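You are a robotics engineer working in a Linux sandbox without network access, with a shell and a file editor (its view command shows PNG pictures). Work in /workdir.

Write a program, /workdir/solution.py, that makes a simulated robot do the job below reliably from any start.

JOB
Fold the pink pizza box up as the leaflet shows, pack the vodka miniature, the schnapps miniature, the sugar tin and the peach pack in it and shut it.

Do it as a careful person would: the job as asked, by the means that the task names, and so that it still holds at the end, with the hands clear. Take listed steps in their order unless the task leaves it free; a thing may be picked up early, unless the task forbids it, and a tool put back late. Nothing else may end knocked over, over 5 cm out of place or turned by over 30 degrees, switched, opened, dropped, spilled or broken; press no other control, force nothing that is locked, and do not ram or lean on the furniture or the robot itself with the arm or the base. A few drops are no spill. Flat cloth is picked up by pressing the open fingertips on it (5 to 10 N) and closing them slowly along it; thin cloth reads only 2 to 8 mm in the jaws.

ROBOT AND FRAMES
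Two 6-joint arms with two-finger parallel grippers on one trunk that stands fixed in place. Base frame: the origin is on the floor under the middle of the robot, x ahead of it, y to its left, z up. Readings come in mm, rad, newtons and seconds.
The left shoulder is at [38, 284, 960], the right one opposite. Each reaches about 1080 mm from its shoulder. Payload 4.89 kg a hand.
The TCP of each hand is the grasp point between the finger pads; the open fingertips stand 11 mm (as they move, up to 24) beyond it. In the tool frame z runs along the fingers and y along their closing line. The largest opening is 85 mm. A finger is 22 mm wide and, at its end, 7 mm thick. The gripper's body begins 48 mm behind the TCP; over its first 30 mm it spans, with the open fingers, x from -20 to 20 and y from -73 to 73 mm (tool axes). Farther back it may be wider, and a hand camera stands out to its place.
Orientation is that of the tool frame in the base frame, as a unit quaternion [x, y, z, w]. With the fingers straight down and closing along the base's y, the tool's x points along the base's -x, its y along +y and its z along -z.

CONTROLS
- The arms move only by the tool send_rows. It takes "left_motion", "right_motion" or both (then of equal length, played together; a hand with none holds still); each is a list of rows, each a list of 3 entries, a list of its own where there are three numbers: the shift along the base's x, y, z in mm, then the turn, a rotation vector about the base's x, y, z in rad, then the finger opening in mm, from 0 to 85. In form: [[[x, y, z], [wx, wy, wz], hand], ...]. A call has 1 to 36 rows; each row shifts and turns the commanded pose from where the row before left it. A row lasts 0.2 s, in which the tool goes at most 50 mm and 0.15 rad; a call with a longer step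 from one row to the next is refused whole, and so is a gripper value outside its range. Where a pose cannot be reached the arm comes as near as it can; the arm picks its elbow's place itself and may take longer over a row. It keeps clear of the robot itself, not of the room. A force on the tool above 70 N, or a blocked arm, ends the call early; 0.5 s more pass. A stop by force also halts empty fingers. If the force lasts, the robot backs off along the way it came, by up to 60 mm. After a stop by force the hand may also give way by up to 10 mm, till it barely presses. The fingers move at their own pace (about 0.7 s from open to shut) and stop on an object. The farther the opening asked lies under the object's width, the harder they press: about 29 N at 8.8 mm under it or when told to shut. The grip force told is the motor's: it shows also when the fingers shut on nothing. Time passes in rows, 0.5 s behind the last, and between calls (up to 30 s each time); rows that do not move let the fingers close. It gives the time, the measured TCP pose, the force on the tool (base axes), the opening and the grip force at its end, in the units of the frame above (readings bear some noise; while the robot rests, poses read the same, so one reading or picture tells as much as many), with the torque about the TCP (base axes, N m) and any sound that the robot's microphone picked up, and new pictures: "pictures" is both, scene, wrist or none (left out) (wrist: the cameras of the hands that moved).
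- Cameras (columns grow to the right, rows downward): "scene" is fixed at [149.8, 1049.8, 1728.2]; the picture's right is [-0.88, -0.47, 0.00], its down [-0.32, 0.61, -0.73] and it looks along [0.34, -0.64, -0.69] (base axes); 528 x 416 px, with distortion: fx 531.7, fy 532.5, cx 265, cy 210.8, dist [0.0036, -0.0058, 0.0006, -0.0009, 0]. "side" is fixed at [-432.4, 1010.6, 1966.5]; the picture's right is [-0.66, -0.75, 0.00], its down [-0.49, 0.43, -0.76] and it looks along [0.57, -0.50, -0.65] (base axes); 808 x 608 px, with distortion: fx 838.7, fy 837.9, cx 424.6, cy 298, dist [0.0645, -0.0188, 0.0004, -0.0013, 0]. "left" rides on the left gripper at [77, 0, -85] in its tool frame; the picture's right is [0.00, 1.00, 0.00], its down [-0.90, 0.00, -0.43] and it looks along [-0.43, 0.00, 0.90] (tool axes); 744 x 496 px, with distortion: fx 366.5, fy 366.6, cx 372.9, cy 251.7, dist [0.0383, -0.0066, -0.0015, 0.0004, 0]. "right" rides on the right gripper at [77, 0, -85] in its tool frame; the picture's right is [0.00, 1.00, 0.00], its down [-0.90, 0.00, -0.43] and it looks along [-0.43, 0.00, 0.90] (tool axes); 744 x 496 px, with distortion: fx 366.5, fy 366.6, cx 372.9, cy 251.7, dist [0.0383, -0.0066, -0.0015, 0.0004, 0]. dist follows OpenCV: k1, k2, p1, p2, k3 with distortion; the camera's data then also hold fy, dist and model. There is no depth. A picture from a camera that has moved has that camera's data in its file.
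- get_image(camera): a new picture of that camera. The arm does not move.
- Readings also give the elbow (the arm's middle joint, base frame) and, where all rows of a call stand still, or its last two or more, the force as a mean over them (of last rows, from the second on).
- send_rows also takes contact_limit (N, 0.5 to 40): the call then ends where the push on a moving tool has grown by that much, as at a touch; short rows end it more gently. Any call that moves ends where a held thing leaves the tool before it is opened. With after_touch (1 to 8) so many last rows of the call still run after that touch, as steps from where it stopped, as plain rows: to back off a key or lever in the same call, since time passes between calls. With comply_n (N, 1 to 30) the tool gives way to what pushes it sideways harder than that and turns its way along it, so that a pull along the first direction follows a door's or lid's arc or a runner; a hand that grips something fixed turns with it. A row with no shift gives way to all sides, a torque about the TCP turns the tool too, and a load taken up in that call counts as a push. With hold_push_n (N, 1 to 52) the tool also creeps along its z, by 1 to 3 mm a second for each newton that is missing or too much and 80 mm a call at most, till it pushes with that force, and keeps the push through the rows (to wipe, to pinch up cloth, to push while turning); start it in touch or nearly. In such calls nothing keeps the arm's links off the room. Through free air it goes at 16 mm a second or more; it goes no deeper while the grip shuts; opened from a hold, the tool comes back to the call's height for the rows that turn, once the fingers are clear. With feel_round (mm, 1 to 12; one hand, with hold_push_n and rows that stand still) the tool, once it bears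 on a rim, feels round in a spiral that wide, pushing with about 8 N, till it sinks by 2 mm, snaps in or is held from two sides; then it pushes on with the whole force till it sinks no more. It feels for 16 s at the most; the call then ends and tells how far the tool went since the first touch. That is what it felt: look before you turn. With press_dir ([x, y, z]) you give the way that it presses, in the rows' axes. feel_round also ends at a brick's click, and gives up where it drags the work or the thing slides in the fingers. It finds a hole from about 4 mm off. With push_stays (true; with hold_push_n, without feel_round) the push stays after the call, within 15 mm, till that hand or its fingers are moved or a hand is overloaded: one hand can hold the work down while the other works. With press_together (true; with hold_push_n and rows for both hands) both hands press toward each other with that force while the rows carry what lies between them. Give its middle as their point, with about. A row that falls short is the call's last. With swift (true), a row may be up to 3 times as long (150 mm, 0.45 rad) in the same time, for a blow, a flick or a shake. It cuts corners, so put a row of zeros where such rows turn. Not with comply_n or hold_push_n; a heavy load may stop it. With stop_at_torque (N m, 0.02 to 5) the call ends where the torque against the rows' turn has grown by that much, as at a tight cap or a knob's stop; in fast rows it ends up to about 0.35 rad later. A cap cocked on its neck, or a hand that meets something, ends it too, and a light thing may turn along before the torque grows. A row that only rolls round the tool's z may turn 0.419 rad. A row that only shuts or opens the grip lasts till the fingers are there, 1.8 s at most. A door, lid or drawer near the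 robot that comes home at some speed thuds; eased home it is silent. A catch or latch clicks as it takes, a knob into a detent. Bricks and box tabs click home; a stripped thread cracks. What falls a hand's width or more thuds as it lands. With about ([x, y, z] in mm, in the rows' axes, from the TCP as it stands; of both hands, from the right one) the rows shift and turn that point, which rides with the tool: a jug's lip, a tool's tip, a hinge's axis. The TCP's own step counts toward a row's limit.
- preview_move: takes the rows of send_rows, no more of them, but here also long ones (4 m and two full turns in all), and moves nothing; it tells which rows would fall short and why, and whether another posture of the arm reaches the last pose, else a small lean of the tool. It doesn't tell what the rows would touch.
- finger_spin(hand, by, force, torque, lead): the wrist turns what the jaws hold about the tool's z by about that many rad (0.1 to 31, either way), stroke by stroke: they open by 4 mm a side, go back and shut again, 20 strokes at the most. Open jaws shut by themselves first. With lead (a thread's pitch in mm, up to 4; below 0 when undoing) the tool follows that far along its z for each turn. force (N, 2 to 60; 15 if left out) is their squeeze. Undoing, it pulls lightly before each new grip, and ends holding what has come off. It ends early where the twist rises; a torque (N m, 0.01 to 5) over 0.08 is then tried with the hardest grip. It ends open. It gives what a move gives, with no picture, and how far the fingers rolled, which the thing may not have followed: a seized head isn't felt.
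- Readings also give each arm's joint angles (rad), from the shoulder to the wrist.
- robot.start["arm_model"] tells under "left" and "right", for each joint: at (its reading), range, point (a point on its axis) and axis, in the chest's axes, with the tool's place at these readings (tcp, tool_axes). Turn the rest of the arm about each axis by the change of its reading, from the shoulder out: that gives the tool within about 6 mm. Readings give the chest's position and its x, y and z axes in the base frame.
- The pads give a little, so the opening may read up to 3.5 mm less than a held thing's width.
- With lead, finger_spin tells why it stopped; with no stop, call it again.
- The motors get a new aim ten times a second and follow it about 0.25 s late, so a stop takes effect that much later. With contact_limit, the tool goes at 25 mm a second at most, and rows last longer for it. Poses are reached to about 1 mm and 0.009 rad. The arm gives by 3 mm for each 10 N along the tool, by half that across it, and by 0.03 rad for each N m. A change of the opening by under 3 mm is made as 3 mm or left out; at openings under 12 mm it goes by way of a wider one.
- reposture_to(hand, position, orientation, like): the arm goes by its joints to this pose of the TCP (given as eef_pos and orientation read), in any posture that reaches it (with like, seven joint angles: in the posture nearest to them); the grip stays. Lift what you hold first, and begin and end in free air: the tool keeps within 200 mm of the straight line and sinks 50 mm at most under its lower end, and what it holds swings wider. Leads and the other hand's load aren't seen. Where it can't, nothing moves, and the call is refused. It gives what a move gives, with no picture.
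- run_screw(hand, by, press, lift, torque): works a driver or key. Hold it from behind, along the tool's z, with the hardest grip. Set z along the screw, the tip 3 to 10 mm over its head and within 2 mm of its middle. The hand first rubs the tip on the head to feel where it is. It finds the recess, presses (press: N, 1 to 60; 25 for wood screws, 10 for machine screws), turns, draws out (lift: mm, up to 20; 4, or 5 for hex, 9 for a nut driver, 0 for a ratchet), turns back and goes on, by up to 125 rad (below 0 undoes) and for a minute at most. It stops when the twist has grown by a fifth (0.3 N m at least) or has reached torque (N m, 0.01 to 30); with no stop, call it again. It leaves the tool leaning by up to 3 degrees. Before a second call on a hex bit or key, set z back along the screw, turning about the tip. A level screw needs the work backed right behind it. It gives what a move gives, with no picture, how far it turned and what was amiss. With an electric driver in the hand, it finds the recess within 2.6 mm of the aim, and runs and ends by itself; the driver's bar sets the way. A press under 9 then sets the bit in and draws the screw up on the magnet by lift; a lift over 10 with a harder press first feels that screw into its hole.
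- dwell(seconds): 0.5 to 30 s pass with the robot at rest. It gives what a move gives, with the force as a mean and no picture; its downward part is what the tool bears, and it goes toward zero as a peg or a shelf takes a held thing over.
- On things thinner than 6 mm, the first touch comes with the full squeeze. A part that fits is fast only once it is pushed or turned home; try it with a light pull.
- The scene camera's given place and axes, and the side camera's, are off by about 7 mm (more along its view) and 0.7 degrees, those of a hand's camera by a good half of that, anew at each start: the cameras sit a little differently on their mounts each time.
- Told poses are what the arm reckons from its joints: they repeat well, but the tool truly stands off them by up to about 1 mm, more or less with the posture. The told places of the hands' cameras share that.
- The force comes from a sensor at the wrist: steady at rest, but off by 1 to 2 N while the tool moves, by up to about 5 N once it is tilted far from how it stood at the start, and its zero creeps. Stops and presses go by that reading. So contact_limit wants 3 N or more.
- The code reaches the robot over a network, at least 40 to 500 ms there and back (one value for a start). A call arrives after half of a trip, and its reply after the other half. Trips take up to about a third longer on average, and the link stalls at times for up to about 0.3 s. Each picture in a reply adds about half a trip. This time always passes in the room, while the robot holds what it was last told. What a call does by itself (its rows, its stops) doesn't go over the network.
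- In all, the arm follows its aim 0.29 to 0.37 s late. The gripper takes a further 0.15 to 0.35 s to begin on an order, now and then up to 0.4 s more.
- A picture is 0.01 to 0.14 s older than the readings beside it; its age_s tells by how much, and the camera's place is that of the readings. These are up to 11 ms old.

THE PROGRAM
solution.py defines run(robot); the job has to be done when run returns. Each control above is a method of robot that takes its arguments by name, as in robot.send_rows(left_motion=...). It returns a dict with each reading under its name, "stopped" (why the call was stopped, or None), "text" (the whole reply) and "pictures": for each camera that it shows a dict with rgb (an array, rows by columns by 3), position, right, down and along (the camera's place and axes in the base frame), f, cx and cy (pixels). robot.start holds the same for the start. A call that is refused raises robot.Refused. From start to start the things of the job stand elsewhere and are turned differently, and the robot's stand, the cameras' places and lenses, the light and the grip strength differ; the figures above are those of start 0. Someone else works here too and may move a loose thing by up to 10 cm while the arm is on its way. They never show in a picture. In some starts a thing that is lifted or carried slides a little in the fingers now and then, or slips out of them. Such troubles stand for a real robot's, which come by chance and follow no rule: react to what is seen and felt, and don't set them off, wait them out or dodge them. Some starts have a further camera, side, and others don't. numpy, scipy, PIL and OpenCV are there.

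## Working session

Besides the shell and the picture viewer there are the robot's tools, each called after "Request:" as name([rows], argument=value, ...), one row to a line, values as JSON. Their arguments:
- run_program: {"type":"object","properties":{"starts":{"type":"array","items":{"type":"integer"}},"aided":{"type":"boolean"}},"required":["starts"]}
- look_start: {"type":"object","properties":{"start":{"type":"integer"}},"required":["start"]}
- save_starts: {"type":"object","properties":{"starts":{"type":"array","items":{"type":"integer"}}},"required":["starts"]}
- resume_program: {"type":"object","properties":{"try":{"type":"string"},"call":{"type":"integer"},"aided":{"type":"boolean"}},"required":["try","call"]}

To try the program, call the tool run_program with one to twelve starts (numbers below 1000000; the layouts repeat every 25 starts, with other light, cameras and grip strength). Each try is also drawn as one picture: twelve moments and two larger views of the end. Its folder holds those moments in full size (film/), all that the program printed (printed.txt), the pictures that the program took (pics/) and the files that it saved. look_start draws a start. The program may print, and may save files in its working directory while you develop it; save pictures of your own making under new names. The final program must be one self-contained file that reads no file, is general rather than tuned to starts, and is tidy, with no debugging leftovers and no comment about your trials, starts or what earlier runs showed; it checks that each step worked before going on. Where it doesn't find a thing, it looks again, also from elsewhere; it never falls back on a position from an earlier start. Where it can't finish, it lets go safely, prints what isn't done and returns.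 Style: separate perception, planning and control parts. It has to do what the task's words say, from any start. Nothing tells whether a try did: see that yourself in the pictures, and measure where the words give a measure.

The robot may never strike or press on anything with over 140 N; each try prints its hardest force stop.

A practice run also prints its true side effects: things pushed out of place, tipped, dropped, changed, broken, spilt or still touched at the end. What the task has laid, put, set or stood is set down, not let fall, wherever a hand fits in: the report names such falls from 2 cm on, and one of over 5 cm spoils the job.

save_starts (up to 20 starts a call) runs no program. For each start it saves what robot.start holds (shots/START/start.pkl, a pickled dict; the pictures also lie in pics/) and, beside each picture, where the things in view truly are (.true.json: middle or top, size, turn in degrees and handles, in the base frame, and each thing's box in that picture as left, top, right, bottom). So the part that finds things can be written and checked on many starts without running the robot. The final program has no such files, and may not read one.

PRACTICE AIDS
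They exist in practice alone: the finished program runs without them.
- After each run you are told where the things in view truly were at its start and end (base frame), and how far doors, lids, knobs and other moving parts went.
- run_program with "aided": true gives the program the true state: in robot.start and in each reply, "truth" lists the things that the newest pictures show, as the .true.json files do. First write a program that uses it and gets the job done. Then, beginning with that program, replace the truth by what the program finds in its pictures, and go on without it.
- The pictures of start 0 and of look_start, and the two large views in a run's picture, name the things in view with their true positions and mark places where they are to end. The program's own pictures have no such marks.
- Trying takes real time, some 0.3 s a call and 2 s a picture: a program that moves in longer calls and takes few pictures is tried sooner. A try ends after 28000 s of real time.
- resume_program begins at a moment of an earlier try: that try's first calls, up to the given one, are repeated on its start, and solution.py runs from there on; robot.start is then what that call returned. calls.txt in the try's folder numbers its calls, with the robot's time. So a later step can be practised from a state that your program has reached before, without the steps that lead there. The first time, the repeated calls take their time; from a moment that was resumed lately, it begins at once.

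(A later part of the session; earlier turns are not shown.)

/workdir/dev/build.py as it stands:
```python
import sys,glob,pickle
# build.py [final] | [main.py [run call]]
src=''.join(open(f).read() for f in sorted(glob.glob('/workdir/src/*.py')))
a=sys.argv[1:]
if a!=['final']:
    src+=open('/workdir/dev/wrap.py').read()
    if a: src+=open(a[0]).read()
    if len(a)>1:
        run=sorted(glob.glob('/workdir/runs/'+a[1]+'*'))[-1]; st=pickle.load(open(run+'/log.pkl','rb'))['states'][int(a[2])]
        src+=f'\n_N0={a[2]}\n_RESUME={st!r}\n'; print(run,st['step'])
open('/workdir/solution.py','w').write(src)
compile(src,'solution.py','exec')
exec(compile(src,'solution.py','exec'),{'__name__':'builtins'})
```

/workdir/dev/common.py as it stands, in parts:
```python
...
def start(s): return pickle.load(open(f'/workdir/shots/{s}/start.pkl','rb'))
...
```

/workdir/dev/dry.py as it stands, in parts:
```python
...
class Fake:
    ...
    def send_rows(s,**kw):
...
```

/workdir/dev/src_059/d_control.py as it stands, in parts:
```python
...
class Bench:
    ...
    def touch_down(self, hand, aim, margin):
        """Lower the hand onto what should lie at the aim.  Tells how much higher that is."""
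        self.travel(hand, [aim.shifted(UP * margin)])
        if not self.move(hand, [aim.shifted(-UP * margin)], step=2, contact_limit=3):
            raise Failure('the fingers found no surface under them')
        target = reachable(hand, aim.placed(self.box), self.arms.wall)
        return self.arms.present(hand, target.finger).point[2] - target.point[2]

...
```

```bash
cd /workdir && awk '/^   #/{on=index($0,"vodka")>0} on' runs/061_start103/log.txt | cut -c1-210 | head -34; cat runs/061_start103/printed.txt
```

```text
   # pack the vodka miniature cpu 1
281 706s view_from:1<find_box:3 R[-30.8 -0.5 164.4] p-0 g85.1 F[-0.4 -0.9 -0.1] err[0.6 -2. 0.8]+0.1 LS=90 RS=90 LFE=90 RFE=90 LBE=92 RBE=91 FW=89 WT=88 IW=91 BW=28 LID=4 LW=95 RW=95 FL=67 vodk[-69. -118. 11.]y
282 0s view_from:2<find_box:3 PIC right err[0.6 -2. 0.8]+0.1
283 709s see_things:2<locate:2 R[-12. -168.7 280.8] p-0 g85.1 F[-0.3 0.2 -0.3] err[1.7 1. 0.8]-0.2
284 0s see_things:3<locate:2 PIC right err[1.7 1. 0.8]-0.2
285 712s see_things:2<approach:14 R[-123.4 -83.1 129.6] p15 g85.1 F[0.5 -0.9 0. ] err[1.6 1. 0.8]-0.2
286 0s see_things:3<approach:14 PIC right err[1.6 1. 0.8]-0.2
287 718s slide:3<approach:9 R[-59. -115.8 27.7] p-0 g0.0 F[-0.1 -0.6 0.1] err[1.6 1. 0.8]-0.2
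288 720s slide:4<approach:9 R[-59.7 -116.6 21.4] p-0 g0.0 F[-0.1 -0.1 0.8] err[1.6 1. 0.8]-0.2
289 721s press:2<slide:5 R[-59.7 -116.7 21.4] p0 g0.0 F[-2.3 -0.9 6.9] err[1.6 1. 0.8]-0.2
290 723s press:2<slide:6 R[-48. -153.2 21.4] p-0 g0.0 F[-0.7 1.9 5.1] err[1.6 1. 0.8]-0.2 vodk[-57. -152. 11.]y181t0
291 725s slide:7<approach:9 R[-48.5 -154.9 98.7] p-0 g0.0 F[-0.3 -0.5 -0.4] err[1.7 1. 0.8]-0.2
292 728s view_from:1<find_box:3 R[-30.1 0.2 164.2] p0 g85.1 F[-0.5 -0.7 -0.3] err[1.6 1. 0.8]-0.2
293 0s view_from:2<find_box:3 PIC right err[1.6 1. 0.8]-0.2
294 731s see_things:2<approach:14 R[-48.8 -153.8 69.7] p-0 g60.0 F[-0.2 -0.3 0.2] err[1.6 1.2 0.8]-0.4
295 0s see_things:3<approach:14 PIC right err[1.6 1.2 0.8]-0.4
296 733s pick_up:2<pack:3 R[-47. -152.4 34. ] p-0 g60.0 F[-0.4 -0.8 0.2] err[1.5 1.2 0.8]-0.4
297 735s pick_up:3<pack:3 R[-47.1 -151.3 9. ] p-0 g60.0 F[-0.1 -0.3 0.7] err[1.5 1.2 0.8]-0.4
298 738s grip:3<pick_up:5 R[-47.4 -151.4 5.4] p-0 g44.8/25 F[-0.5 -0.1 0.5] err[1.5 1.2 0.8]-0.4
299 739s pick_up:9<pack:3 R[-47.4 -151.1 69. ] p-0 g44.8/26 F[-0.9 -0.3 -1.5] err[1.6 1.2 0.8]-0.4 vodk[-58. -151. 75.]y181t0
300 742s put_down:6<pack:4 R[-31.7 40.4 69.2] p0 g44.8/25 F[-0.4 -0.9 -1. ] err[1.5 1.2 0.8]-0.4 vodk[-43. 41. 75.]y180t4
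301 0s box_seen_in_place:2<put_down:8 PIC scene err[1.5 1.2 0.8]-0.4
302 747s put_down:11<pack:4 R[-31.5 40. 8.7] p0 g44.0/23 F[-0.5 -0.4 -0.8] err[1.5 1.2 0.8]-0.4 vodk[-42. 41. 16.]y180t1
303 748s put_down:16<pack:4 R[-27. 40.1 10.3] p-0 g44.0/24 F[-0.6 -0.7 -0.6] err[1.5 1.2 0.8]-0.4 vodk[-38. 41. 17.]y180t2
304 750s grip:3<put_down:17 R[-27.4 40.1 11.1] p-0 g50.4 F[-0.5 -0.1 0.4] err[1.5 1.2 0.8]-0.4 vodk[-38. 41. 14.]y180t0
305 752s put_down:18<pack:4 R[-27.6 39.8 111.8] p-0 g50.4 F[-0.2 -0.5 -0.6] err[1.5 1.2 0.8]-0.4
306 754s view_from:1<find_box:3 R[-29.7 0.8 164.8] p0 g85.1 F[-0.5 0.1 -0.5] err[1.5 1.2 0.8]-0.4
307 0s view_from:2<find_box:3 PIC right err[1.5 1.2 0.8]-0.4
308 756s see_things:2<pack:7 R[-29.9 0. 164.9] p0 g85.1 F[-0.3 -0.1 -0.4] err[1.8 1.2 0.8]-0.4
309 0s see_things:3<pack:7 PIC right err[1.8 1.2 0.8]-0.4
310 760s park:9<clear_hands:3 R[-284.4 -248.1 200. ] p-0 g85.1 F[-0.3 -0.2 0. ] err[2.1 1. 0.8]-0.7
calls 387 cpu 17
```

```bash
cd /workdir && cat > solution.py <<'E'
def run(robot):
    print('\n'.join(l for l in robot.start['text'].splitlines() if not l.startswith(('left','chest'))))
    for dz in (-1.5,-1.5):
        o=robot.send_rows(right_motion=[[[0,0,dz],[0,0,0],85]]+[[[0,0,0],[0,0,0],85]]*3)
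        print(o['right_eef_pos'],o['right_force'],o['right_grip_width'])
    o=robot.send_rows(right_motion=[[[0,0,13],[0,0,0],85]]+[[[0,0,0],[0,0,0],85]]*3)
    print('free',o['right_eef_pos'],o['right_force'],o['right_grip_width'])
E
```

```text
(no output)
```

Request:
resume_program(try="059_start115", call=238)

```text
start 115: the program ran to its end; ended at 602 s after 3 calls; force stops 0; side effects: kit box lid is still touched; picture: runs/062_start115/film.png
truly, at the start (base frame, mm): pink pizza box middle [659.0, 201.0, 741.0], turned 47.0 degrees; vodka miniature middle [720.0, -76.0, 750.0], turned 136.0 degrees; pink pizza box inside top [658.0, 202.0, 743.0], turned 47.0 degrees; schnapps miniature middle [852.0, -97.0, 750.0], turned 139.0 degrees; sugar tin middle [817.0, -268.0, 750.0], turned 125.0 degrees; peach pack middle [1004.0, 24.0, 750.0], turned 123.0 degrees; pink pizza box back wall middle [573.0, 280.0, 741.0], turned to -0.0 degrees (shut 90.0, open 0.0); pink pizza box left back ear middle [488.0, 187.0, 741.0], turned to 0.0 degrees (shut 90.0, open 0.0); pink pizza box lid middle [492.0, 355.0, 741.0], turned to 0.0 degrees (shut 90.0, open 0.0); pink pizza box right back ear middle [659.0, 372.0, 741.0], turned to 0.0 degrees (shut 90.0, open 0.0); pink pizza box left side middle [573.0, 108.0, 741.0], turned to 0.0 degrees (shut 90.0, open 0.0); pink pizza box left lid wing middle [411.0, 272.0, 741.0], turned to 0.0 degrees (shut 90.0, open 0.0); pink pizza box right side middle [744.0, 293.0, 741.0], turned to 0.0 degrees (shut 90.0, open 0.0); pink pizza box right lid wing middle [568.0, 442.0, 741.0], turned to 0.0 degrees (shut 90.0, open 0.0); pink pizza box left front ear middle [660.0, 28.0, 741.0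], turned to -0.0 degrees (shut 90.0, open 0.0); pink pizza box front wall middle [744.0, 122.0, 741.0], turned to -0.0 degrees (shut 90.0, open 0.0)
truly, at the end (base frame, mm): pink pizza box middle [653.0, 203.0, 790.0], turned 46.0 degrees; vodka miniature middle [720.0, -76.0, 750.0], turned 136.0 degrees; pink pizza box inside top [651.0, 205.0, 791.0], turned 46.0 degrees; schnapps miniature middle [852.0, -97.0, 750.0], turned 139.0 degrees; sugar tin middle [817.0, -268.0, 750.0], turned 125.0 degrees; peach pack middle [1004.0, 24.0, 750.0], turned 123.0 degrees; pink pizza box left lid wing middle [415.0, 271.0, 742.0], turned to 0.3 degrees (shut 90.0, open 0.0); pink pizza box right lid wing middle [562.0, 423.0, 761.0], turned to 94.6 degrees (shut 90.0, open 0.0); pink pizza box lid middle [498.0, 352.0, 741.0], turned to 2.6 degrees (shut 90.0, open 0.0); pink pizza box lid flap middle [422.0, 425.0, 748.0], turned to 17.9 degrees (shut 90.0, open 0.0); pink pizza box left back ear middle [538.0, 211.0, 767.0], turned to 91.8 degrees (shut 90.0, open 0.0); pink pizza box right back ear middle [640.0, 318.0, 767.0], turned to 90.3 degrees (shut 90.0, open 0.0); pink pizza box back wall middle [578.0, 275.0, 743.0], turned to 27.7 degrees (shut 90.0, open 0.0); pink pizza box left side middle [573.0, 139.0, 811.0], turned to 89.6 degrees (shut 90.0, open 0.0); pink pizza box right side middle [714.0, 285.0, 811.0], turned to 89.9 degrees (shut 90.0, open 0.0); pink pizza box left front ear middle [648.0, 107.0, 856.0], turned to 89.6 degrees (shut 90.0, open 0.0)
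truly, parts that move: pink pizza box back wall turns from 90 (shut) to 0 (open) degrees: -0 at the start, -0 to 90.6 on the way, 27.7 at the end; pink pizza box left back ear turns from 90 (shut) to 0 (open) degrees: 0 at the start, -27.9 to 156.1 on the way, 91.8 at the end; pink pizza box lid turns from 90 (shut) to 0 (open) degrees: 0 at the start, 0 to 23.3 on the way, 2.6 at the end; pink pizza box right back ear turns from 90 (shut) to 0 (open) degrees: 0 at the start, -40.7 to 153.6 on the way, 90.3 at the end; pink pizza box left side turns from 90 (shut) to 0 (open) degrees: 0 at the start, 0 to 146.7 on the way, 89.6 at the end; pink pizza box left lid wing turns from 90 (shut) to 0 (open) degrees: 0 at the start, 0 to 0.3 on the way, 0.3 at the end; pink pizza box right side turns from 90 (shut) to 0 (open) degrees: 0 at the start, 0 to 149.8 on the way, 89.9 at the end; pink pizza box right lid wing turns from 90 (shut) to 0 (open) degrees: 0 at the start, 0 to 159.2 on the way, 94.6 at the end
time_s: 597.4
right_eef_pos: [429.1, 278.4, 750.1]
right_orientation: [0.373, 0.927, 0.031, 0.012]
right_force: [0.2, 0.3, 3.4]
right_ft_torque: [-0.05, -0.16, -0.07]
right_grip_width: 85.6
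right_finger_force: 1.6
right_joint angles: [0.916, 0.941, 0.0, 1.243, 2.25, 1.578, 1.679]
right_elbow: [263.9, -143.1, 1209.9]
right joints allow a turn about the tool's z of: [1.222, -4.712]
[429.5, 278.7, 749.6] [0.8, 0.9, 5.7] 85.6
[429.7, 278.8, 749.4] [-0.1, 0.6, 7.3] 86.0
free [428.3, 278.0, 758.3] [0.3, 1.3, -0.4] 84.9
```

```bash
cd /workdir && sed -i 's/\[aim.shifted(-UP \* margin)\], step=2, contact_limit=3/[aim.shifted(-UP * (margin + 4))], step=2, contact_limit=3/' src/d_control.py && grep -n "margin" src/d_control.py && (cd dev && timeout 500 python3 dry.py 2>&1 | tail -4); python3 dev/build.py final && cp -r src dev/src_063 && wc -l solution.py && tail -12 solution.py && grep -n "open(\|pickle\|truth" solution.py; md5sum solution.py
```

```text
125:    def touch_down(self, hand, aim, margin):
127:        self.travel(hand, [aim.shifted(UP * margin)])
128:        if not self.move(hand, [aim.shifted(-UP * (margin + 4))], step=2, contact_limit=3):
21 900 p0 p0 p10 p25 []
22 906 p0 p15 p25 p15 []
23 903 p0 p5 p25 p20 [('arm', 12, 'shut the lid>shut_lid:12 lcam-knuck')]
24 903 p0 p5 p20 p0 [('arm', 6, 'fold the left wing>park:9 rcam-w2')]
1489 solution.py
        except (Failure, bench.arms.robot.Refused) as trouble:
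            print(f'Trying to {title}: {trouble}.')
    return False


def run(robot):
    bench = Bench(robot)
    for number, step in enumerate(STEPS):
        if not carry_out(bench, *step):
            print('Not done:', ', '.join(title for title, *_ in STEPS[number:]) + '.')
            return
    print('The box is folded, packed and shut.')
dc7893bbcaccb2d1ee7501e4aa9a8cc9  solution.py
```

Request:
run_program(starts=[200,201,204,205,207,210,211,213,216,218,219,221])

```text
start 200: the program ran to its end; ended at 1010 s after 376 calls; force stops 0; side effects: none; picture: runs/063_start200/film.png
truly, at the start (base frame, mm): pink pizza box middle [626.0, 184.0, 741.0], turned 46.0 degrees; vodka miniature middle [709.0, -117.0, 750.0], turned 136.0 degrees; pink pizza box inside top [625.0, 185.0, 743.0], turned 46.0 degrees; schnapps miniature middle [769.0, -263.0, 750.0], turned 128.0 degrees; sugar tin middle [922.0, -61.0, 750.0], turned -158.0 degrees; peach pack middle [816.0, -144.0, 750.0], turned 95.0 degrees; pink pizza box right side middle [715.0, 274.0, 741.0], turned to 0.0 degrees (shut 90.0, open 0.0); pink pizza box right back ear middle [632.0, 355.0, 741.0], turned to 0.0 degrees (shut 90.0, open 0.0); leaflet middle [906.0, 353.0, 873.0], turned -60.0 degrees; pink pizza box back wall middle [543.0, 265.0, 741.0], turned to -0.0 degrees (shut 90.0, open 0.0); pink pizza box right front ear middle [798.0, 191.0, 741.0], turned to -0.0 degrees (shut 90.0, open 0.0); pink pizza box front wall middle [709.0, 102.0, 741.0], turned to -0.0 degrees (shut 90.0, open 0.0); pink pizza box wall top middle [729.0, 83.0, 741.0], turned to -0.0 degrees (shut 90.0, open 0.0); pink pizza box right lid wing middle [543.0, 428.0, 741.0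], turned to 0.0 degrees (shut 90.0, open 0.0); pink pizza box inner wall middle [749.0, 64.0, 741.0], turned to 0.0 degrees (shut 90.0, open 0.0); pink pizza box left side middle [538.0, 94.0, 741.0], turned to 0.0 degrees (shut 90.0, open 0.0)
truly, at the end (base frame, mm): pink pizza box middle [627.0, 179.0, 741.0], turned 45.0 degrees; vodka miniature middle [568.0, 182.0, 753.0], turned 135.0 degrees; pink pizza box inside top [625.0, 180.0, 743.0], turned 45.0 degrees; schnapps miniature middle [613.0, 136.0, 753.0], turned 135.0 degrees; sugar tin middle [623.0, 244.0, 753.0], turned -119.0 degrees; peach pack middle [675.0, 197.0, 753.0], turned 135.0 degrees; pink pizza box left side middle [555.0, 107.0, 766.0], turned to 90.2 degrees (shut 90.0, open 0.0); pink pizza box left lid wing middle [556.0, 114.0, 770.0], turned to 93.7 degrees (shut 90.0, open 0.0); pink pizza box left front ear middle [638.0, 65.0, 766.0], turned to 89.6 degrees (shut 90.0, open 0.0); pink pizza box left back ear middle [512.0, 189.0, 766.0], turned to 89.4 degrees (shut 90.0, open 0.0); pink pizza box wall top middle [689.0, 116.0, 791.0], turned to 87.6 degrees (shut 90.0, open 0.0); pink pizza box lid flap middle [684.0, 122.0, 768.0], turned to 86.4 degrees (shut 90.0, open 0.0); pink pizza box inner wall middle [687.0, 119.0, 767.0], turned to 91.6 degrees (shut 90.0, open 0.0); pink pizza box front wall middle [692.0, 114.0, 766.0], turned to 89.4 degrees (shut 90.0, open 0.0); pink pizza box lid middle [622.0, 184.0, 789.0], turned to 93.3 degrees (shut 90.0, open 0.0); pink pizza box right back ear middle [616.0, 293.0, 766.0], turned to 89.4 degrees (shut 90.0, open 0.0)
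truly, parts that move: pink pizza box right side turns from 90 (shut) to 0 (open) degrees: 0 at the start, 0 to 149.9 on the way, 90.2 at the end; pink pizza box right back ear turns from 90 (shut) to 0 (open) degrees: 0 at the start, -40.9 to 153.1 on the way, 89.4 at the end; pink pizza box back wall turns from 90 (shut) to 0 (open) degrees: -0 at the start, -0.1 to 90.5 on the way, 87.5 at the end; pink pizza box right front ear turns from 90 (shut) to 0 (open) degrees: -0 at the start, -41 to 138 on the way, 89.6 at the end; pink pizza box front wall turns from 90 (shut) to 0 (open) degrees: -0 at the start, -0 to 90.9 on the way, 89.4 at the end; pink pizza box wall top turns from 90 (shut) to 0 (open) degrees: -0 at the start, -0 to 98.1 on the way, 87.6 at the end; pink pizza box right lid wing turns from 90 (shut) to 0 (open) degrees: 0 at the start, 0 to 160.1 on the way, 94.5 at the end; pink pizza box inner wall turns from 90 (shut) to 0 (open) degrees: 0 at the start, -1.1 to 110 on the way, 91.6 at the end
The box is folded, packed and shut.

start 201: the program ran to its end; ended at 973 s after 403 calls; force stops 0; side effects: none; picture: runs/063_start201/film.png
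truly, at the start (base frame, mm): pink pizza box middle [648.0, 249.0, 741.0], turned 32.0 degrees; vodka miniature middle [822.0, -150.0, 750.0], turned -161.0 degrees; pink pizza box inside top [647.0, 250.0, 743.0], turned 32.0 degrees; schnapps miniature middle [714.0, -136.0, 750.0], turned 91.0 degrees; sugar tin middle [822.0, -13.0, 750.0], turned -41.0 degrees; peach pack middle [994.0, 17.0, 750.0], turned -37.0 degrees; pink pizza box right side middle [755.0, 315.0, 741.0], turned to 0.0 degrees (shut 90.0, open 0.0); pink pizza box front wall middle [709.0, 150.0, 741.0], turned to -0.0 degrees (shut 90.0, open 0.0); pink pizza box back wall middle [587.0, 348.0, 741.0], turned to -0.0 degrees (shut 90.0, open 0.0); pink pizza box wall top middle [723.0, 126.0, 741.0], turned to -0.0 degrees (shut 90.0, open 0.0); pink pizza box left side middle [540.0, 183.0, 741.0], turned to 0.0 degrees (shut 90.0, open 0.0); pink pizza box right front ear middle [817.0, 215.0, 741.0], turned to -0.0 degrees (shut 90.0, open 0.0); pink pizza box right back ear middle [695.0, 413.0, 741.0], turned to 0.0 degrees (shut 90.0, open 0.0); pink pizza box inner wall middle [738.0, 103.0, 741.0], turned to 0.0 degrees (shut 90.0, open 0.0); pink pizza box left front ear middle [602.0, 83.0, 741.0], turned to -0.0 degrees (shut 90.0, open 0.0); pink pizza box left back ear middle [480.0, 281.0, 741.0], turned to 0.0 degrees (shut 90.0, open 0.0)
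truly, at the end (base frame, mm): pink pizza box middle [694.0, 162.0, 741.0], turned 31.0 degrees; vodka miniature middle [645.0, 176.0, 753.0], turned -59.0 degrees; pink pizza box inside top [693.0, 163.0, 743.0], turned 31.0 degrees; schnapps miniature middle [677.0, 121.0, 753.0], turned 121.0 degrees; sugar tin middle [712.0, 223.0, 753.0], turned -8.0 degrees; peach pack middle [750.0, 164.0, 753.0], turned -57.0 degrees; pink pizza box left side middle [607.0, 110.0, 766.0], turned to 89.9 degrees (shut 90.0, open 0.0); pink pizza box left lid wing middle [610.0, 116.0, 770.0], turned to 93.5 degrees (shut 90.0, open 0.0); pink pizza box left front ear middle [678.0, 49.0, 766.0], turned to 89.6 degrees (shut 90.0, open 0.0); pink pizza box left back ear middle [585.0, 200.0, 766.0], turned to 89.4 degrees (shut 90.0, open 0.0); pink pizza box wall top middle [740.0, 86.0, 791.0], turned to 88.2 degrees (shut 90.0, open 0.0); pink pizza box front wall middle [741.0, 83.0, 766.0], turned to 89.4 degrees (shut 90.0, open 0.0); pink pizza box inner wall middle [738.0, 89.0, 767.0], turned to 91.0 degrees (shut 90.0, open 0.0); pink pizza box lid flap middle [735.0, 93.0, 767.0], turned to 86.3 degrees (shut 90.0, open 0.0); pink pizza box lid middle [690.0, 168.0, 789.0], turned to 93.4 degrees (shut 90.0, open 0.0)
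truly, parts that move: pink pizza box right side turns from 90 (shut) to 0 (open) degrees: 0 at the start, 0 to 149.8 on the way, 89.8 at the end; pink pizza box front wall turns from 90 (shut) to 0 (open) degrees: -0 at the start, -0 to 91 on the way, 89.4 at the end; pink pizza box back wall turns from 90 (shut) to 0 (open) degrees: -0 at the start, -0.1 to 90.6 on the way, 87.5 at the end; pink pizza box wall top turns from 90 (shut) to 0 (open) degrees: -0 at the start, -0 to 95 on the way, 88.2 at the end; pink pizza box left side turns from 90 (shut) to 0 (open) degrees: 0 at the start, 0 to 150.6 on the way, 89.9 at the end; pink pizza box right front ear turns from 90 (shut) to 0 (open) degrees: -0 at the start, -40.7 to 137.1 on the way, 89.6 at the end; pink pizza box right back ear turns from 90 (shut) to 0 (open) degrees: 0 at the start, -40.7 to 154.8 on the way, 91 at the end; pink pizza box inner wall turns from 90 (shut) to 0 (open) degrees: 0 at the start, 0 to 109.7 on the way, 91 at the end
The box is folded, packed and shut.

start 204: the program ran to its end; ended at 1064 s after 399 calls; force stops 0; side effects: none; picture: runs/063_start204/film.png
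truly, at the start (base frame, mm): pink pizza box middle [688.0, 213.0, 741.0], turned 34.0 degrees; vodka miniature middle [664.0, -105.0, 750.0], turned -68.0 degrees; pink pizza box inside top [687.0, 214.0, 743.0], turned 34.0 degrees; schnapps miniature middle [828.0, -61.0, 750.0], turned 24.0 degrees; sugar tin middle [963.0, 99.0, 750.0], turned 118.0 degrees; peach pack middle [924.0, -113.0, 750.0], turned 81.0 degrees; pink pizza box left back ear middle [518.0, 238.0, 741.0], turned to 0.0 degrees (shut 90.0, open 0.0); pink pizza box left side middle [583.0, 142.0, 741.0], turned to 0.0 degrees (shut 90.0, open 0.0); pink pizza box left lid wing middle [462.0, 339.0, 741.0], turned to 0.0 degrees (shut 90.0, open 0.0); pink pizza box back wall middle [622.0, 309.0, 741.0], turned to -0.0 degrees (shut 90.0, open 0.0); pink pizza box left front ear middle [649.0, 45.0, 741.0], turned to -0.0 degrees (shut 90.0, open 0.0); pink pizza box lid middle [560.0, 401.0, 741.0], turned to 0.0 degrees (shut 90.0, open 0.0); pink pizza box front wall middle [753.0, 116.0, 741.0], turned to -0.0 degrees (shut 90.0, open 0.0); pink pizza box right back ear middle [727.0, 379.0, 741.0], turned to 0.0 degrees (shut 90.0, open 0.0); pink pizza box lid flap middle [501.0, 489.0, 741.0], turned to 0.0 degrees (shut 90.0, open 0.0); pink pizza box inner wall middle [783.0, 70.0, 741.0], turned to 0.0 degrees (shut 90.0, open 0.0)
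truly, at the end (base frame, mm): pink pizza box middle [708.0, 173.0, 741.0], turned 33.0 degrees; vodka miniature middle [658.0, 189.0, 753.0], turned -57.0 degrees; pink pizza box inside top [707.0, 175.0, 743.0], turned 33.0 degrees; schnapps miniature middle [690.0, 133.0, 753.0], turned -57.0 degrees; sugar tin middle [720.0, 235.0, 753.0], turned 147.0 degrees; peach pack middle [761.0, 180.0, 753.0], turned 124.0 degrees; pink pizza box left side middle [623.0, 118.0, 766.0], turned to 90.3 degrees (shut 90.0, open 0.0); pink pizza box left lid wing middle [625.0, 124.0, 770.0], turned to 93.0 degrees (shut 90.0, open 0.0); pink pizza box left front ear middle [696.0, 60.0, 766.0], turned to 89.6 degrees (shut 90.0, open 0.0); pink pizza box left back ear middle [598.0, 207.0, 766.0], turned to 89.5 degrees (shut 90.0, open 0.0); pink pizza box wall top middle [756.0, 99.0, 791.0], turned to 88.6 degrees (shut 90.0, open 0.0)
truly, parts that move: pink pizza box left back ear turns from 90 (shut) to 0 (open) degrees: 0 at the start, -36.4 to 156.9 on the way, 89.5 at the end; pink pizza box left side turns from 90 (shut) to 0 (open) degrees: 0 at the start, 0 to 148.7 on the way, 90.3 at the end; pink pizza box left lid wing turns from 90 (shut) to 0 (open) degrees: 0 at the start, 0 to 157.9 on the way, 93 at the end; pink pizza box back wall turns from 90 (shut) to 0 (open) degrees: -0 at the start, -0.1 to 90.6 on the way, 87.5 at the end; pink pizza box left front ear turns from 90 (shut) to 0 (open) degrees: -0 at the start, -36.4 to 140.5 on the way, 89.6 at the end; pink pizza box lid turns from 90 (shut) to 0 (open) degrees: 0 at the start, 0 to 93.4 on the way, 93.4 at the end; pink pizza box front wall turns from 90 (shut) to 0 (open) degrees: -0 at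 the start, -0 to 90.9 on the way, 89.4 at the end; pink pizza box right back ear turns from 90 (shut) to 0 (open) degrees: 0 at the start, -33.7 to 155 on the way, 91.3 at the end
The box is folded, packed and shut.

start 205: the program ran to its end; ended at 960 s after 391 calls; force stops 0; side effects: none; picture: runs/063_start205/film.png
truly, at the start (base frame, mm): pink pizza box middle [694.0, 212.0, 741.0], turned 42.0 degrees; vodka miniature middle [822.0, -75.0, 750.0], turned -87.0 degrees; pink pizza box inside top [693.0, 213.0, 743.0], turned 42.0 degrees; schnapps miniature middle [709.0, -156.0, 750.0], turned 26.0 degrees; sugar tin middle [851.0, -245.0, 750.0], turned 39.0 degrees; peach pack middle [961.0, -42.0, 750.0], turned -61.0 degrees; pink pizza box back wall middle [616.0, 298.0, 741.0], turned to -0.0 degrees (shut 90.0, open 0.0); pink pizza box lid middle [542.0, 381.0, 741.0], turned to 0.0 degrees (shut 90.0, open 0.0); pink pizza box right back ear middle [711.0, 382.0, 741.0], turned to 0.0 degrees (shut 90.0, open 0.0); pink pizza box right lid wing middle [627.0, 461.0, 741.0], turned to 0.0 degrees (shut 90.0, open 0.0); pink pizza box left back ear middle [523.0, 214.0, 741.0], turned to 0.0 degrees (shut 90.0, open 0.0); pink pizza box left lid wing middle [454.0, 306.0, 741.0], turned to 0.0 degrees (shut 90.0, open 0.0); pink pizza box lid flap middle [471.0, 460.0, 741.0], turned to 0.0 degrees (shut 90.0, open 0.0); pink pizza box right side middle [788.0, 296.0, 741.0], turned to 0.0 degrees (shut 90.0, open 0.0); pink pizza box left side middle [600.0, 128.0, 741.0], turned to 0.0 degrees (shut 90.0, open 0.0); pink pizza box left front ear middle [678.0, 40.0, 741.0], turned to -0.0 degrees (shut 90.0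, open 0.0)
truly, at the end (base frame, mm): pink pizza box middle [692.0, 208.0, 741.0], turned 42.0 degrees; vodka miniature middle [641.0, 214.0, 753.0], turned -47.0 degrees; pink pizza box inside top [691.0, 210.0, 743.0], turned 42.0 degrees; schnapps miniature middle [683.0, 164.0, 753.0], turned -47.0 degrees; sugar tin middle [696.0, 270.0, 753.0], turned 153.0 degrees; peach pack middle [746.0, 222.0, 753.0], turned -47.0 degrees; pink pizza box left side middle [617.0, 140.0, 766.0], turned to 90.1 degrees (shut 90.0, open 0.0); pink pizza box left lid wing middle [618.0, 147.0, 769.0], turned to 93.6 degrees (shut 90.0, open 0.0); pink pizza box left front ear middle [698.0, 94.0, 766.0], turned to 89.6 degrees (shut 90.0, open 0.0); pink pizza box left back ear middle [578.0, 224.0, 766.0], turned to 89.4 degrees (shut 90.0, open 0.0)
truly, parts that move: pink pizza box back wall turns from 90 (shut) to 0 (open) degrees: -0 at the start, -0 to 90.6 on the way, 87.5 at the end; pink pizza box lid turns from 90 (shut) to 0 (open) degrees: 0 at the start, 0 to 93.9 on the way, 93.9 at the end; pink pizza box right back ear turns from 90 (shut) to 0 (open) degrees: 0 at the start, -33.1 to 153.9 on the way, 90.7 at the end; pink pizza box right lid wing turns from 90 (shut) to 0 (open) degrees: 0 at the start, 0 to 159.3 on the way, 93.9 at the end; pink pizza box left back ear turns from 90 (shut) to 0 (open) degrees: 0 at the start, -32.8 to 155.5 on the way, 89.4 at the end; pink pizza box left lid wing turns from 90 (shut) to 0 (open) degrees: 0 at the start, 0 to 158.7 on the way, 93.6 at the end; pink pizza box lid flap turns from 90 (shut) to 0 (open) degrees: 0 at the start, 0 to 126.2 on the way, 85.9 at the end; pink pizza box right side turns from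 90 (shut) to 0 (open) degrees: 0 at the start, 0 to 148 on the way, 90.1 at the end
The box is folded, packed and shut.

start 207: the program ran to its end; ended at 966 s after 386 calls; force stops 0; side effects: none; picture: runs/063_start207/film.png
truly, at the start (base frame, mm): pink pizza box middle [685.0, 221.0, 741.0], turned 49.0 degrees; vodka miniature middle [788.0, -283.0, 750.0], turned -34.0 degrees; pink pizza box inside top [684.0, 222.0, 743.0], turned 49.0 degrees; schnapps miniature middle [729.0, -158.0, 750.0], turned -34.0 degrees; sugar tin middle [622.0, -42.0, 750.0], turned 112.0 degrees; peach pack middle [857.0, -162.0, 750.0], turned -56.0 degrees; pink pizza box back wall middle [598.0, 298.0, 741.0], turned to -0.0 degrees (shut 90.0, open 0.0); pink pizza box left side middle [602.0, 126.0, 741.0], turned to 0.0 degrees (shut 90.0, open 0.0); pink pizza box right side middle [769.0, 315.0, 741.0], turned to 0.0 degrees (shut 90.0, open 0.0); pink pizza box front wall middle [773.0, 143.0, 741.0], turned to -0.0 degrees (shut 90.0, open 0.0); pink pizza box left back ear middle [515.0, 203.0, 741.0], turned to 0.0 degrees (shut 90.0, open 0.0); pink pizza box right back ear middle [682.0, 392.0, 741.0], turned to 0.0 degrees (shut 90.0, open 0.0); pink pizza box wall top middle [793.0, 125.0, 741.0], turned to -0.0 degrees (shut 90.0, open 0.0); pink pizza box left front ear middle [690.0, 48.0, 741.0], turned to -0.0 degrees (shut 90.0, open 0.0); pink pizza box right front ear middle [857.0, 237.0, 741.0], turned to -0.0 degrees (shut 90.0, open 0.0); pink pizza box inner wall middle [814.0, 107.0, 741.0], turned to 0.0 degrees (shut 90.0, open 0.0)
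truly, at the end (base frame, mm): pink pizza box middle [688.0, 213.0, 741.0], turned 48.0 degrees; vodka miniature middle [633.0, 208.0, 753.0], turned 138.0 degrees; pink pizza box inside top [687.0, 214.0, 743.0], turned 48.0 degrees; schnapps miniature middle [680.0, 166.0, 753.0], turned -42.0 degrees; sugar tin middle [685.0, 273.0, 753.0], turned 159.0 degrees; peach pack middle [739.0, 230.0, 753.0], turned -41.0 degrees; pink pizza box left side middle [621.0, 137.0, 766.0], turned to 90.1 degrees (shut 90.0, open 0.0); pink pizza box left lid wing middle [621.0, 144.0, 770.0], turned to 94.0 degrees (shut 90.0, open 0.0); pink pizza box left front ear middle [706.0, 100.0, 766.0], turned to 89.6 degrees (shut 90.0, open 0.0); pink pizza box left back ear middle [573.0, 216.0, 766.0], turned to 89.4 degrees (shut 90.0, open 0.0)
truly, parts that move: pink pizza box back wall turns from 90 (shut) to 0 (open) degrees: -0 at the start, -0.1 to 90.6 on the way, 87.5 at the end; pink pizza box left side turns from 90 (shut) to 0 (open) degrees: 0 at the start, 0 to 148.4 on the way, 90.1 at the end; pink pizza box right side turns from 90 (shut) to 0 (open) degrees: 0 at the start, 0 to 146.7 on the way, 90 at the end; pink pizza box front wall turns from 90 (shut) to 0 (open) degrees: -0 at the start, -0 to 91.4 on the way, 89.4 at the end; pink pizza box left back ear turns from 90 (shut) to 0 (open) degrees: 0 at the start, -35 to 156 on the way, 89.4 at the end; pink pizza box right back ear turns from 90 (shut) to 0 (open) degrees: 0 at the start, -27.9 to 154.8 on the way, 90.9 at the end; pink pizza box wall top turns from 90 (shut) to 0 (open) degrees: -0 at the start, -0 to 97.1 on the way, 88.3 at the end; pink pizza box left front ear turns from 90 (shut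) to 0 (open) degrees: -0 at the start, -35 to 137.7 on the way, 89.6 at the end
The box is folded, packed and shut.

start 210: the program ran to its end; ended at 856 s after 323 calls; force stops 0; side effects: none; picture: runs/063_start210/film.png
truly, at the start (base frame, mm): pink pizza box middle [694.0, 90.0, 741.0], turned 58.0 degrees; vodka miniature middle [955.0, -63.0, 750.0], turned -110.0 degrees; pink pizza box inside top [693.0, 91.0, 743.0], turned 58.0 degrees; schnapps miniature middle [735.0, -294.0, 750.0], turned -95.0 degrees; sugar tin middle [696.0, -206.0, 750.0], turned 164.0 degrees; peach pack middle [915.0, -174.0, 750.0], turned 147.0 degrees; pink pizza box back wall middle [595.0, 151.0, 741.0], turned to -0.0 degrees (shut 90.0, open 0.0); pink pizza box lid middle [501.0, 210.0, 741.0], turned to 0.0 degrees (shut 90.0, open 0.0); pink pizza box left back ear middle [530.0, 44.0, 741.0], turned to 0.0 degrees (shut 90.0, open 0.0); pink pizza box left lid wing middle [437.0, 112.0, 741.0], turned to 0.0 degrees (shut 90.0, open 0.0); pink pizza box right lid wing middle [559.0, 310.0, 741.0], turned to 0.0 degrees (shut 90.0, open 0.0); pink pizza box right back ear middle [662.0, 258.0, 741.0], turned to 0.0 degrees (shut 90.0, open 0.0); pink pizza box lid flap middle [410.0, 265.0, 741.0], turned to 0.0 degrees (shut 90.0, open 0.0); pink pizza box left side middle [628.0, -17.0, 741.0], turned to 0.0 degrees (shut 90.0, open 0.0); pink pizza box right side middle [760.0, 198.0, 741.0], turned to 0.0 degrees (shut 90.0, open 0.0); pink pizza box left front ear middle [728.0, -79.0, 741.0], turned to -0.0 degrees (shut 90.0, open 0.0)
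truly, at the end (base frame, mm): pink pizza box middle [701.0, 85.0, 741.0], turned 58.0 degrees; vodka miniature middle [955.0, -63.0, 750.0], turned -110.0 degrees; pink pizza box inside top [700.0, 86.0, 743.0], turned 58.0 degrees; schnapps miniature middle [735.0, -294.0, 750.0], turned -95.0 degrees; sugar tin middle [696.0, -206.0, 750.0], turned 164.0 degrees; peach pack middle [915.0, -174.0, 750.0], turned 147.0 degrees; pink pizza box left lid wing middle [460.0, 100.0, 810.0], turned to 0.3 degrees (shut 90.0, open 0.0); pink pizza box left side middle [647.0, -1.0, 766.0], turned to 89.8 degrees (shut 90.0, open 0.0); pink pizza box left back ear middle [588.0, 69.0, 766.0], turned to 91.5 degrees (shut 90.0, open 0.0); pink pizza box left front ear middle [738.0, -23.0, 766.0], turned to 89.6 degrees (shut 90.0, open 0.0); pink pizza box lid middle [524.0, 197.0, 808.0], turned to 3.7 degrees (shut 90.0, open 0.0); pink pizza box lid flap middle [450.0, 244.0, 867.0], turned to 17.8 degrees (shut 90.0, open 0.0); pink pizza box back wall middle [605.0, 146.0, 753.0], turned to 27.0 degrees (shut 90.0, open 0.0); pink pizza box right lid wing middle [580.0, 274.0, 826.0], turned to 94.8 degrees (shut 90.0, open 0.0); pink pizza box wall top middle [776.0, 38.0, 791.0], turned to 88.3 degrees (shut 90.0, open 0.0); pink pizza box inner wall middle [773.0, 40.0, 767.0], turned to 90.9 degrees (shut 90.0, open 0.0)
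truly, parts that move: pink pizza box back wall turns from 90 (shut) to 0 (open) degrees: -0 at the start, -0.1 to 90.5 on the way, 27 at the end; pink pizza box lid turns from 90 (shut) to 0 (open) degrees: 0 at the start, 0 to 23.6 on the way, 3.7 at the end; pink pizza box left back ear turns from 90 (shut) to 0 (open) degrees: 0 at the start, -45 to 155.8 on the way, 91.5 at the end; pink pizza box left lid wing turns from 90 (shut) to 0 (open) degrees: 0 at the start, 0 to 0.3 on the way, 0.3 at the end; pink pizza box right lid wing turns from 90 (shut) to 0 (open) degrees: 0 at the start, 0 to 159.7 on the way, 94.8 at the end; pink pizza box right back ear turns from 90 (shut) to 0 (open) degrees: 0 at the start, -49.5 to 153.8 on the way, 90.2 at the end; pink pizza box lid flap turns from 90 (shut) to 0 (open) degrees: 0 at the start, 0 to 40 on the way, 17.8 at the end; pink pizza box left side turns from 90 (shut) to 0 (open) degrees: 0 at the start, 0 to 150.8 on the way, 89.8 at the end
Trying to fold the left wing: the left wing stands at 46 degrees.
Trying to fold the left wing: the left wing stands at 45 degrees.
Trying to fold the left wing: the left wing stands at 44 degrees.
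Trying to fold the left wing: the left wing stands at 45 degrees.
Trying to fold the left wing: the left wing stands at 47 degrees.
Trying to fold the left wing: the left wing stands at 43 degrees.
Not done: fold the left wing, fold the flap, pack the vodka miniature, pack the schnapps miniature, pack the sugar tin, pack the peach pack, shut the lid.

start 211: the program ran to its end; ended at 1251 s after 493 calls; force stops 0; side effects: none; picture: runs/063_start211/film.png
truly, at the start (base frame, mm): pink pizza box middle [732.0, 120.0, 741.0], turned 15.0 degrees; vodka miniature middle [783.0, -152.0, 750.0], turned -59.0 degrees; pink pizza box inside top [731.0, 121.0, 743.0], turned 15.0 degrees; schnapps miniature middle [826.0, -301.0, 750.0], turned -143.0 degrees; sugar tin middle [675.0, -139.0, 750.0], turned 44.0 degrees; peach pack middle [954.0, -156.0, 750.0], turned 143.0 degrees; pink pizza box left back ear middle [580.0, 199.0, 741.0], turned to 0.0 degrees (shut 90.0, open 0.0); pink pizza box left lid wing middle [560.0, 313.0, 741.0], turned to 0.0 degrees (shut 90.0, open 0.0); pink pizza box left side middle [610.0, 87.0, 741.0], turned to 0.0 degrees (shut 90.0, open 0.0); pink pizza box back wall middle [702.0, 232.0, 741.0], turned to -0.0 degrees (shut 90.0, open 0.0); pink pizza box left front ear middle [640.0, -26.0, 741.0], turned to -0.0 degrees (shut 90.0, open 0.0); pink pizza box lid middle [673.0, 339.0, 741.0], turned to 0.0 degrees (shut 90.0, open 0.0); pink pizza box lid flap middle [646.0, 442.0, 741.0], turned to 0.0 degrees (shut 90.0, open 0.0); pink pizza box inner wall middle [776.0, -46.0, 741.0], turned to 0.0 degrees (shut 90.0, open 0.0); pink pizza box wall top middle [769.0, -20.0, 741.0],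 turned to -0.0 degrees (shut 90.0, open 0.0)
truly, at the end (base frame, mm): pink pizza box middle [749.0, 24.0, 741.0], turned 15.0 degrees; vodka miniature middle [705.0, 51.0, 753.0], turned -74.0 degrees; pink pizza box inside top [748.0, 26.0, 743.0], turned 15.0 degrees; schnapps miniature middle [718.0, -11.0, 753.0], turned -75.0 degrees; sugar tin middle [781.0, 81.0, 753.0], turned 55.0 degrees; peach pack middle [801.0, 13.0, 753.0], turned 105.0 degrees; pink pizza box left side middle [650.0, -2.0, 766.0], turned to 89.4 degrees (shut 90.0, open 0.0); pink pizza box left lid wing middle [655.0, 4.0, 770.0], turned to 93.7 degrees (shut 90.0, open 0.0); pink pizza box left front ear middle [701.0, -80.0, 766.0], turned to 89.6 degrees (shut 90.0, open 0.0); pink pizza box left back ear middle [654.0, 91.0, 766.0], turned to 89.5 degrees (shut 90.0, open 0.0); pink pizza box wall top middle [771.0, -62.0, 791.0], turned to 85.2 degrees (shut 90.0, open 0.0); pink pizza box lid flap middle [769.0, -53.0, 768.0], turned to 86.4 degrees (shut 90.0, open 0.0); pink pizza box inner wall middle [770.0, -58.0, 767.0], turned to 94.0 degrees (shut 90.0, open 0.0); pink pizza box front wall middle [772.0, -65.0, 766.0], turned to 89.4 degrees (shut 90.0, open 0.0); pink pizza box lid middle [747.0, 31.0, 789.0], turned to 93.3 degrees (shut 90.0, open 0.0); pink pizza box back wall middle [725.0, 114.0, 766.0], turned to 87.5 degrees (shut 90.0, open 0.0)
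truly, parts that move: pink pizza box left back ear turns from 90 (shut) to 0 (open) degrees: 0 at the start, -38.2 to 154.8 on the way, 89.5 at the end; pink pizza box left lid wing turns from 90 (shut) to 0 (open) degrees: 0 at the start, 0 to 158.8 on the way, 93.7 at the end; pink pizza box left side turns from 90 (shut) to 0 (open) degrees: 0 at the start, 0 to 149.1 on the way, 89.4 at the end; pink pizza box back wall turns from 90 (shut) to 0 (open) degrees: -0 at the start, -0.1 to 90.5 on the way, 87.5 at the end; pink pizza box left front ear turns from 90 (shut) to 0 (open) degrees: -0 at the start, -38.3 to 139.2 on the way, 89.6 at the end; pink pizza box lid turns from 90 (shut) to 0 (open) degrees: 0 at the start, -0.1 to 93.3 on the way, 93.3 at the end; pink pizza box lid flap turns from 90 (shut) to 0 (open) degrees: 0 at the start, 0 to 129.6 on the way, 86.4 at the end; pink pizza box inner wall turns from 90 (shut) to 0 (open) degrees: 0 at the start, 0 to 110.3 on the way, 94 at the end
Trying to lock the front wall: the tabs did not click.
Trying to lock the front wall: the tabs did not click.
Trying to lock the front wall: the tabs did not click.
Trying to lock the front wall: the tabs did not click.
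Trying to lock the front wall: the tabs did not click.
Trying to pack the peach pack: the jaws missed the peach pack.
The box is folded, packed and shut.

start 213: the program ran to its end; ended at 968 s after 390 calls; force stops 0; side effects: none; picture: runs/063_start213/film.png
truly, at the start (base frame, mm): pink pizza box middle [748.0, 147.0, 741.0], turned 43.0 degrees; vodka miniature middle [1039.0, -268.0, 750.0], turned 112.0 degrees; pink pizza box inside top [747.0, 148.0, 743.0], turned 43.0 degrees; schnapps miniature middle [951.0, -113.0, 750.0], turned -174.0 degrees; sugar tin middle [846.0, -145.0, 750.0], turned -15.0 degrees; peach pack middle [1083.0, -162.0, 750.0], turned -177.0 degrees; pink pizza box left back ear middle [577.0, 145.0, 741.0], turned to 0.0 degrees (shut 90.0, open 0.0); pink pizza box left lid wing middle [506.0, 235.0, 741.0], turned to 0.0 degrees (shut 90.0, open 0.0); pink pizza box back wall middle [668.0, 231.0, 741.0], turned to -0.0 degrees (shut 90.0, open 0.0); pink pizza box lid middle [592.0, 312.0, 741.0], turned to 0.0 degrees (shut 90.0, open 0.0); pink pizza box left side middle [656.0, 60.0, 741.0], turned to 0.0 degrees (shut 90.0, open 0.0); pink pizza box lid flap middle [519.0, 390.0, 741.0], turned to 0.0 degrees (shut 90.0, open 0.0); pink pizza box right lid wing middle [675.0, 394.0, 741.0], turned to 0.0 degrees (shut 90.0, open 0.0); pink pizza box right back ear middle [761.0, 317.0, 741.0], turned to 0.0 degrees (shut 90.0, open 0.0); pink pizza box right side middle [840.0, 233.0, 741.0], turned to 0.0 degrees (shut 90.0, open 0.0); pink pizza box left front ear middle [737.0, -25.0, 741.0], turned to -0.0 degrees (shut 90.0, open 0.0)
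truly, at the end (base frame, mm): pink pizza box middle [746.0, 141.0, 741.0], turned 43.0 degrees; vodka miniature middle [694.0, 144.0, 753.0], turned 134.0 degrees; schnapps miniature middle [736.0, 96.0, 753.0], turned 134.0 degrees; sugar tin middle [750.0, 203.0, 753.0], turned 28.0 degrees; peach pack middle [800.0, 155.0, 753.0], turned 134.0 degrees; pink pizza box left side middle [671.0, 71.0, 766.0], turned to 90.3 degrees (shut 90.0, open 0.0); pink pizza box left lid wing middle [673.0, 79.0, 770.0], turned to 94.4 degrees (shut 90.0, open 0.0); pink pizza box left back ear middle [631.0, 155.0, 766.0], turned to 89.5 degrees (shut 90.0, open 0.0); pink pizza box left front ear middle [753.0, 27.0, 766.0], turned to 89.6 degrees (shut 90.0, open 0.0); mixer bottle plinth middle [348.0, 1026.0, 776.0], turned -60.0 degrees
truly, parts that move: pink pizza box left back ear turns from 90 (shut) to 0 (open) degrees: 0 at the start, -41.5 to 155 on the way, 89.5 at the end; pink pizza box left lid wing turns from 90 (shut) to 0 (open) degrees: 0 at the start, 0 to 160.2 on the way, 94.4 at the end; pink pizza box back wall turns from 90 (shut) to 0 (open) degrees: -0 at the start, -0.1 to 90.5 on the way, 87.5 at the end; pink pizza box lid turns from 90 (shut) to 0 (open) degrees: 0 at the start, 0 to 93.6 on the way, 93.6 at the end; pink pizza box left side turns from 90 (shut) to 0 (open) degrees: 0 at the start, 0 to 150 on the way, 90.3 at the end; pink pizza box lid flap turns from 90 (shut) to 0 (open) degrees: 0 at the start, 0 to 127.9 on the way, 86.1 at the end; pink pizza box right lid wing turns from 90 (shut) to 0 (open) degrees: 0 at the start, 0 to 159.2 on the way, 93.6 at the end; pink pizza box right back ear turns from 90 (shut) to 0 (open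) degrees: 0 at the start, -28.8 to 153.1 on the way, 89.9 at the end
The box is folded, packed and shut.

start 216: the program ran to its end; ended at 954 s after 377 calls; force stops 0; side effects: none; picture: runs/063_start216/film.png
truly, at the start (base frame, mm): pink pizza box middle [696.0, 216.0, 741.0], turned 46.0 degrees; vodka miniature middle [632.0, -60.0, 750.0], turned -23.0 degrees; pink pizza box inside top [695.0, 218.0, 743.0], turned 46.0 degrees; schnapps miniature middle [699.0, -203.0, 750.0], turned -160.0 degrees; sugar tin middle [896.0, 43.0, 750.0], turned 67.0 degrees; peach pack middle [790.0, -219.0, 750.0], turned -176.0 degrees; pink pizza box back wall middle [612.0, 297.0, 741.0], turned to -0.0 degrees (shut 90.0, open 0.0); pink pizza box left back ear middle [525.0, 206.0, 741.0], turned to 0.0 degrees (shut 90.0, open 0.0); pink pizza box left side middle [608.0, 126.0, 741.0], turned to 0.0 degrees (shut 90.0, open 0.0); pink pizza box lid middle [533.0, 374.0, 741.0], turned to 0.0 degrees (shut 90.0, open 0.0); pink pizza box left lid wing middle [450.0, 293.0, 741.0], turned to 0.0 degrees (shut 90.0, open 0.0); pink pizza box right back ear middle [700.0, 387.0, 741.0], turned to 0.0 degrees (shut 90.0, open 0.0); pink pizza box right side middle [784.0, 307.0, 741.0], turned to 0.0 degrees (shut 90.0, open 0.0); pink pizza box right lid wing middle [611.0, 460.0, 741.0], turned to 0.0 degrees (shut 90.0, open 0.0); pink pizza box front wall middle [780.0, 136.0, 741.0], turned to -0.0 degrees (shut 90.0, open 0.0); pink pizza box left front ear middle [693.0, 44.0, 741.0], turned to -0.0 degrees (shut 90.0, open 0.0)
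truly, at the end (base frame, mm): pink pizza box middle [692.0, 210.0, 741.0], turned 47.0 degrees; vodka miniature middle [641.0, 214.0, 753.0], turned -43.0 degrees; pink pizza box inside top [691.0, 211.0, 743.0], turned 47.0 degrees; schnapps miniature middle [686.0, 166.0, 753.0], turned 137.0 degrees; sugar tin middle [692.0, 273.0, 753.0], turned 115.0 degrees; peach pack middle [746.0, 229.0, 753.0], turned -43.0 degrees; pink pizza box left side middle [623.0, 136.0, 766.0], turned to 90.1 degrees (shut 90.0, open 0.0); pink pizza box left lid wing middle [624.0, 144.0, 770.0], turned to 94.2 degrees (shut 90.0, open 0.0); pink pizza box left front ear middle [707.0, 97.0, 766.0], turned to 89.6 degrees (shut 90.0, open 0.0); pink pizza box left back ear middle [577.0, 217.0, 766.0], turned to 89.4 degrees (shut 90.0, open 0.0)
truly, parts that move: pink pizza box back wall turns from 90 (shut) to 0 (open) degrees: -0 at the start, -0.1 to 90.6 on the way, 87.5 at the end; pink pizza box left back ear turns from 90 (shut) to 0 (open) degrees: 0 at the start, -34 to 156.7 on the way, 89.4 at the end; pink pizza box left side turns from 90 (shut) to 0 (open) degrees: 0 at the start, 0 to 148.2 on the way, 90.1 at the end; pink pizza box lid turns from 90 (shut) to 0 (open) degrees: 0 at the start, 0 to 93.5 on the way, 93.5 at the end; pink pizza box left lid wing turns from 90 (shut) to 0 (open) degrees: 0 at the start, 0 to 159.9 on the way, 94.2 at the end; pink pizza box right back ear turns from 90 (shut) to 0 (open) degrees: 0 at the start, -36.2 to 153.7 on the way, 90.4 at the end; pink pizza box right side turns from 90 (shut) to 0 (open) degrees: 0 at the start, 0 to 148.7 on the way, 90.1 at the end; pink pizza box right lid wing turns from 90 (shut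) to 0 (open) degrees: 0 at the start, 0 to 160 on the way, 94.3 at the end
The box is folded, packed and shut.

start 218: the program ran to its end; ended at 1006 s after 401 calls; force stops 0; side effects: none; picture: runs/063_start218/film.png
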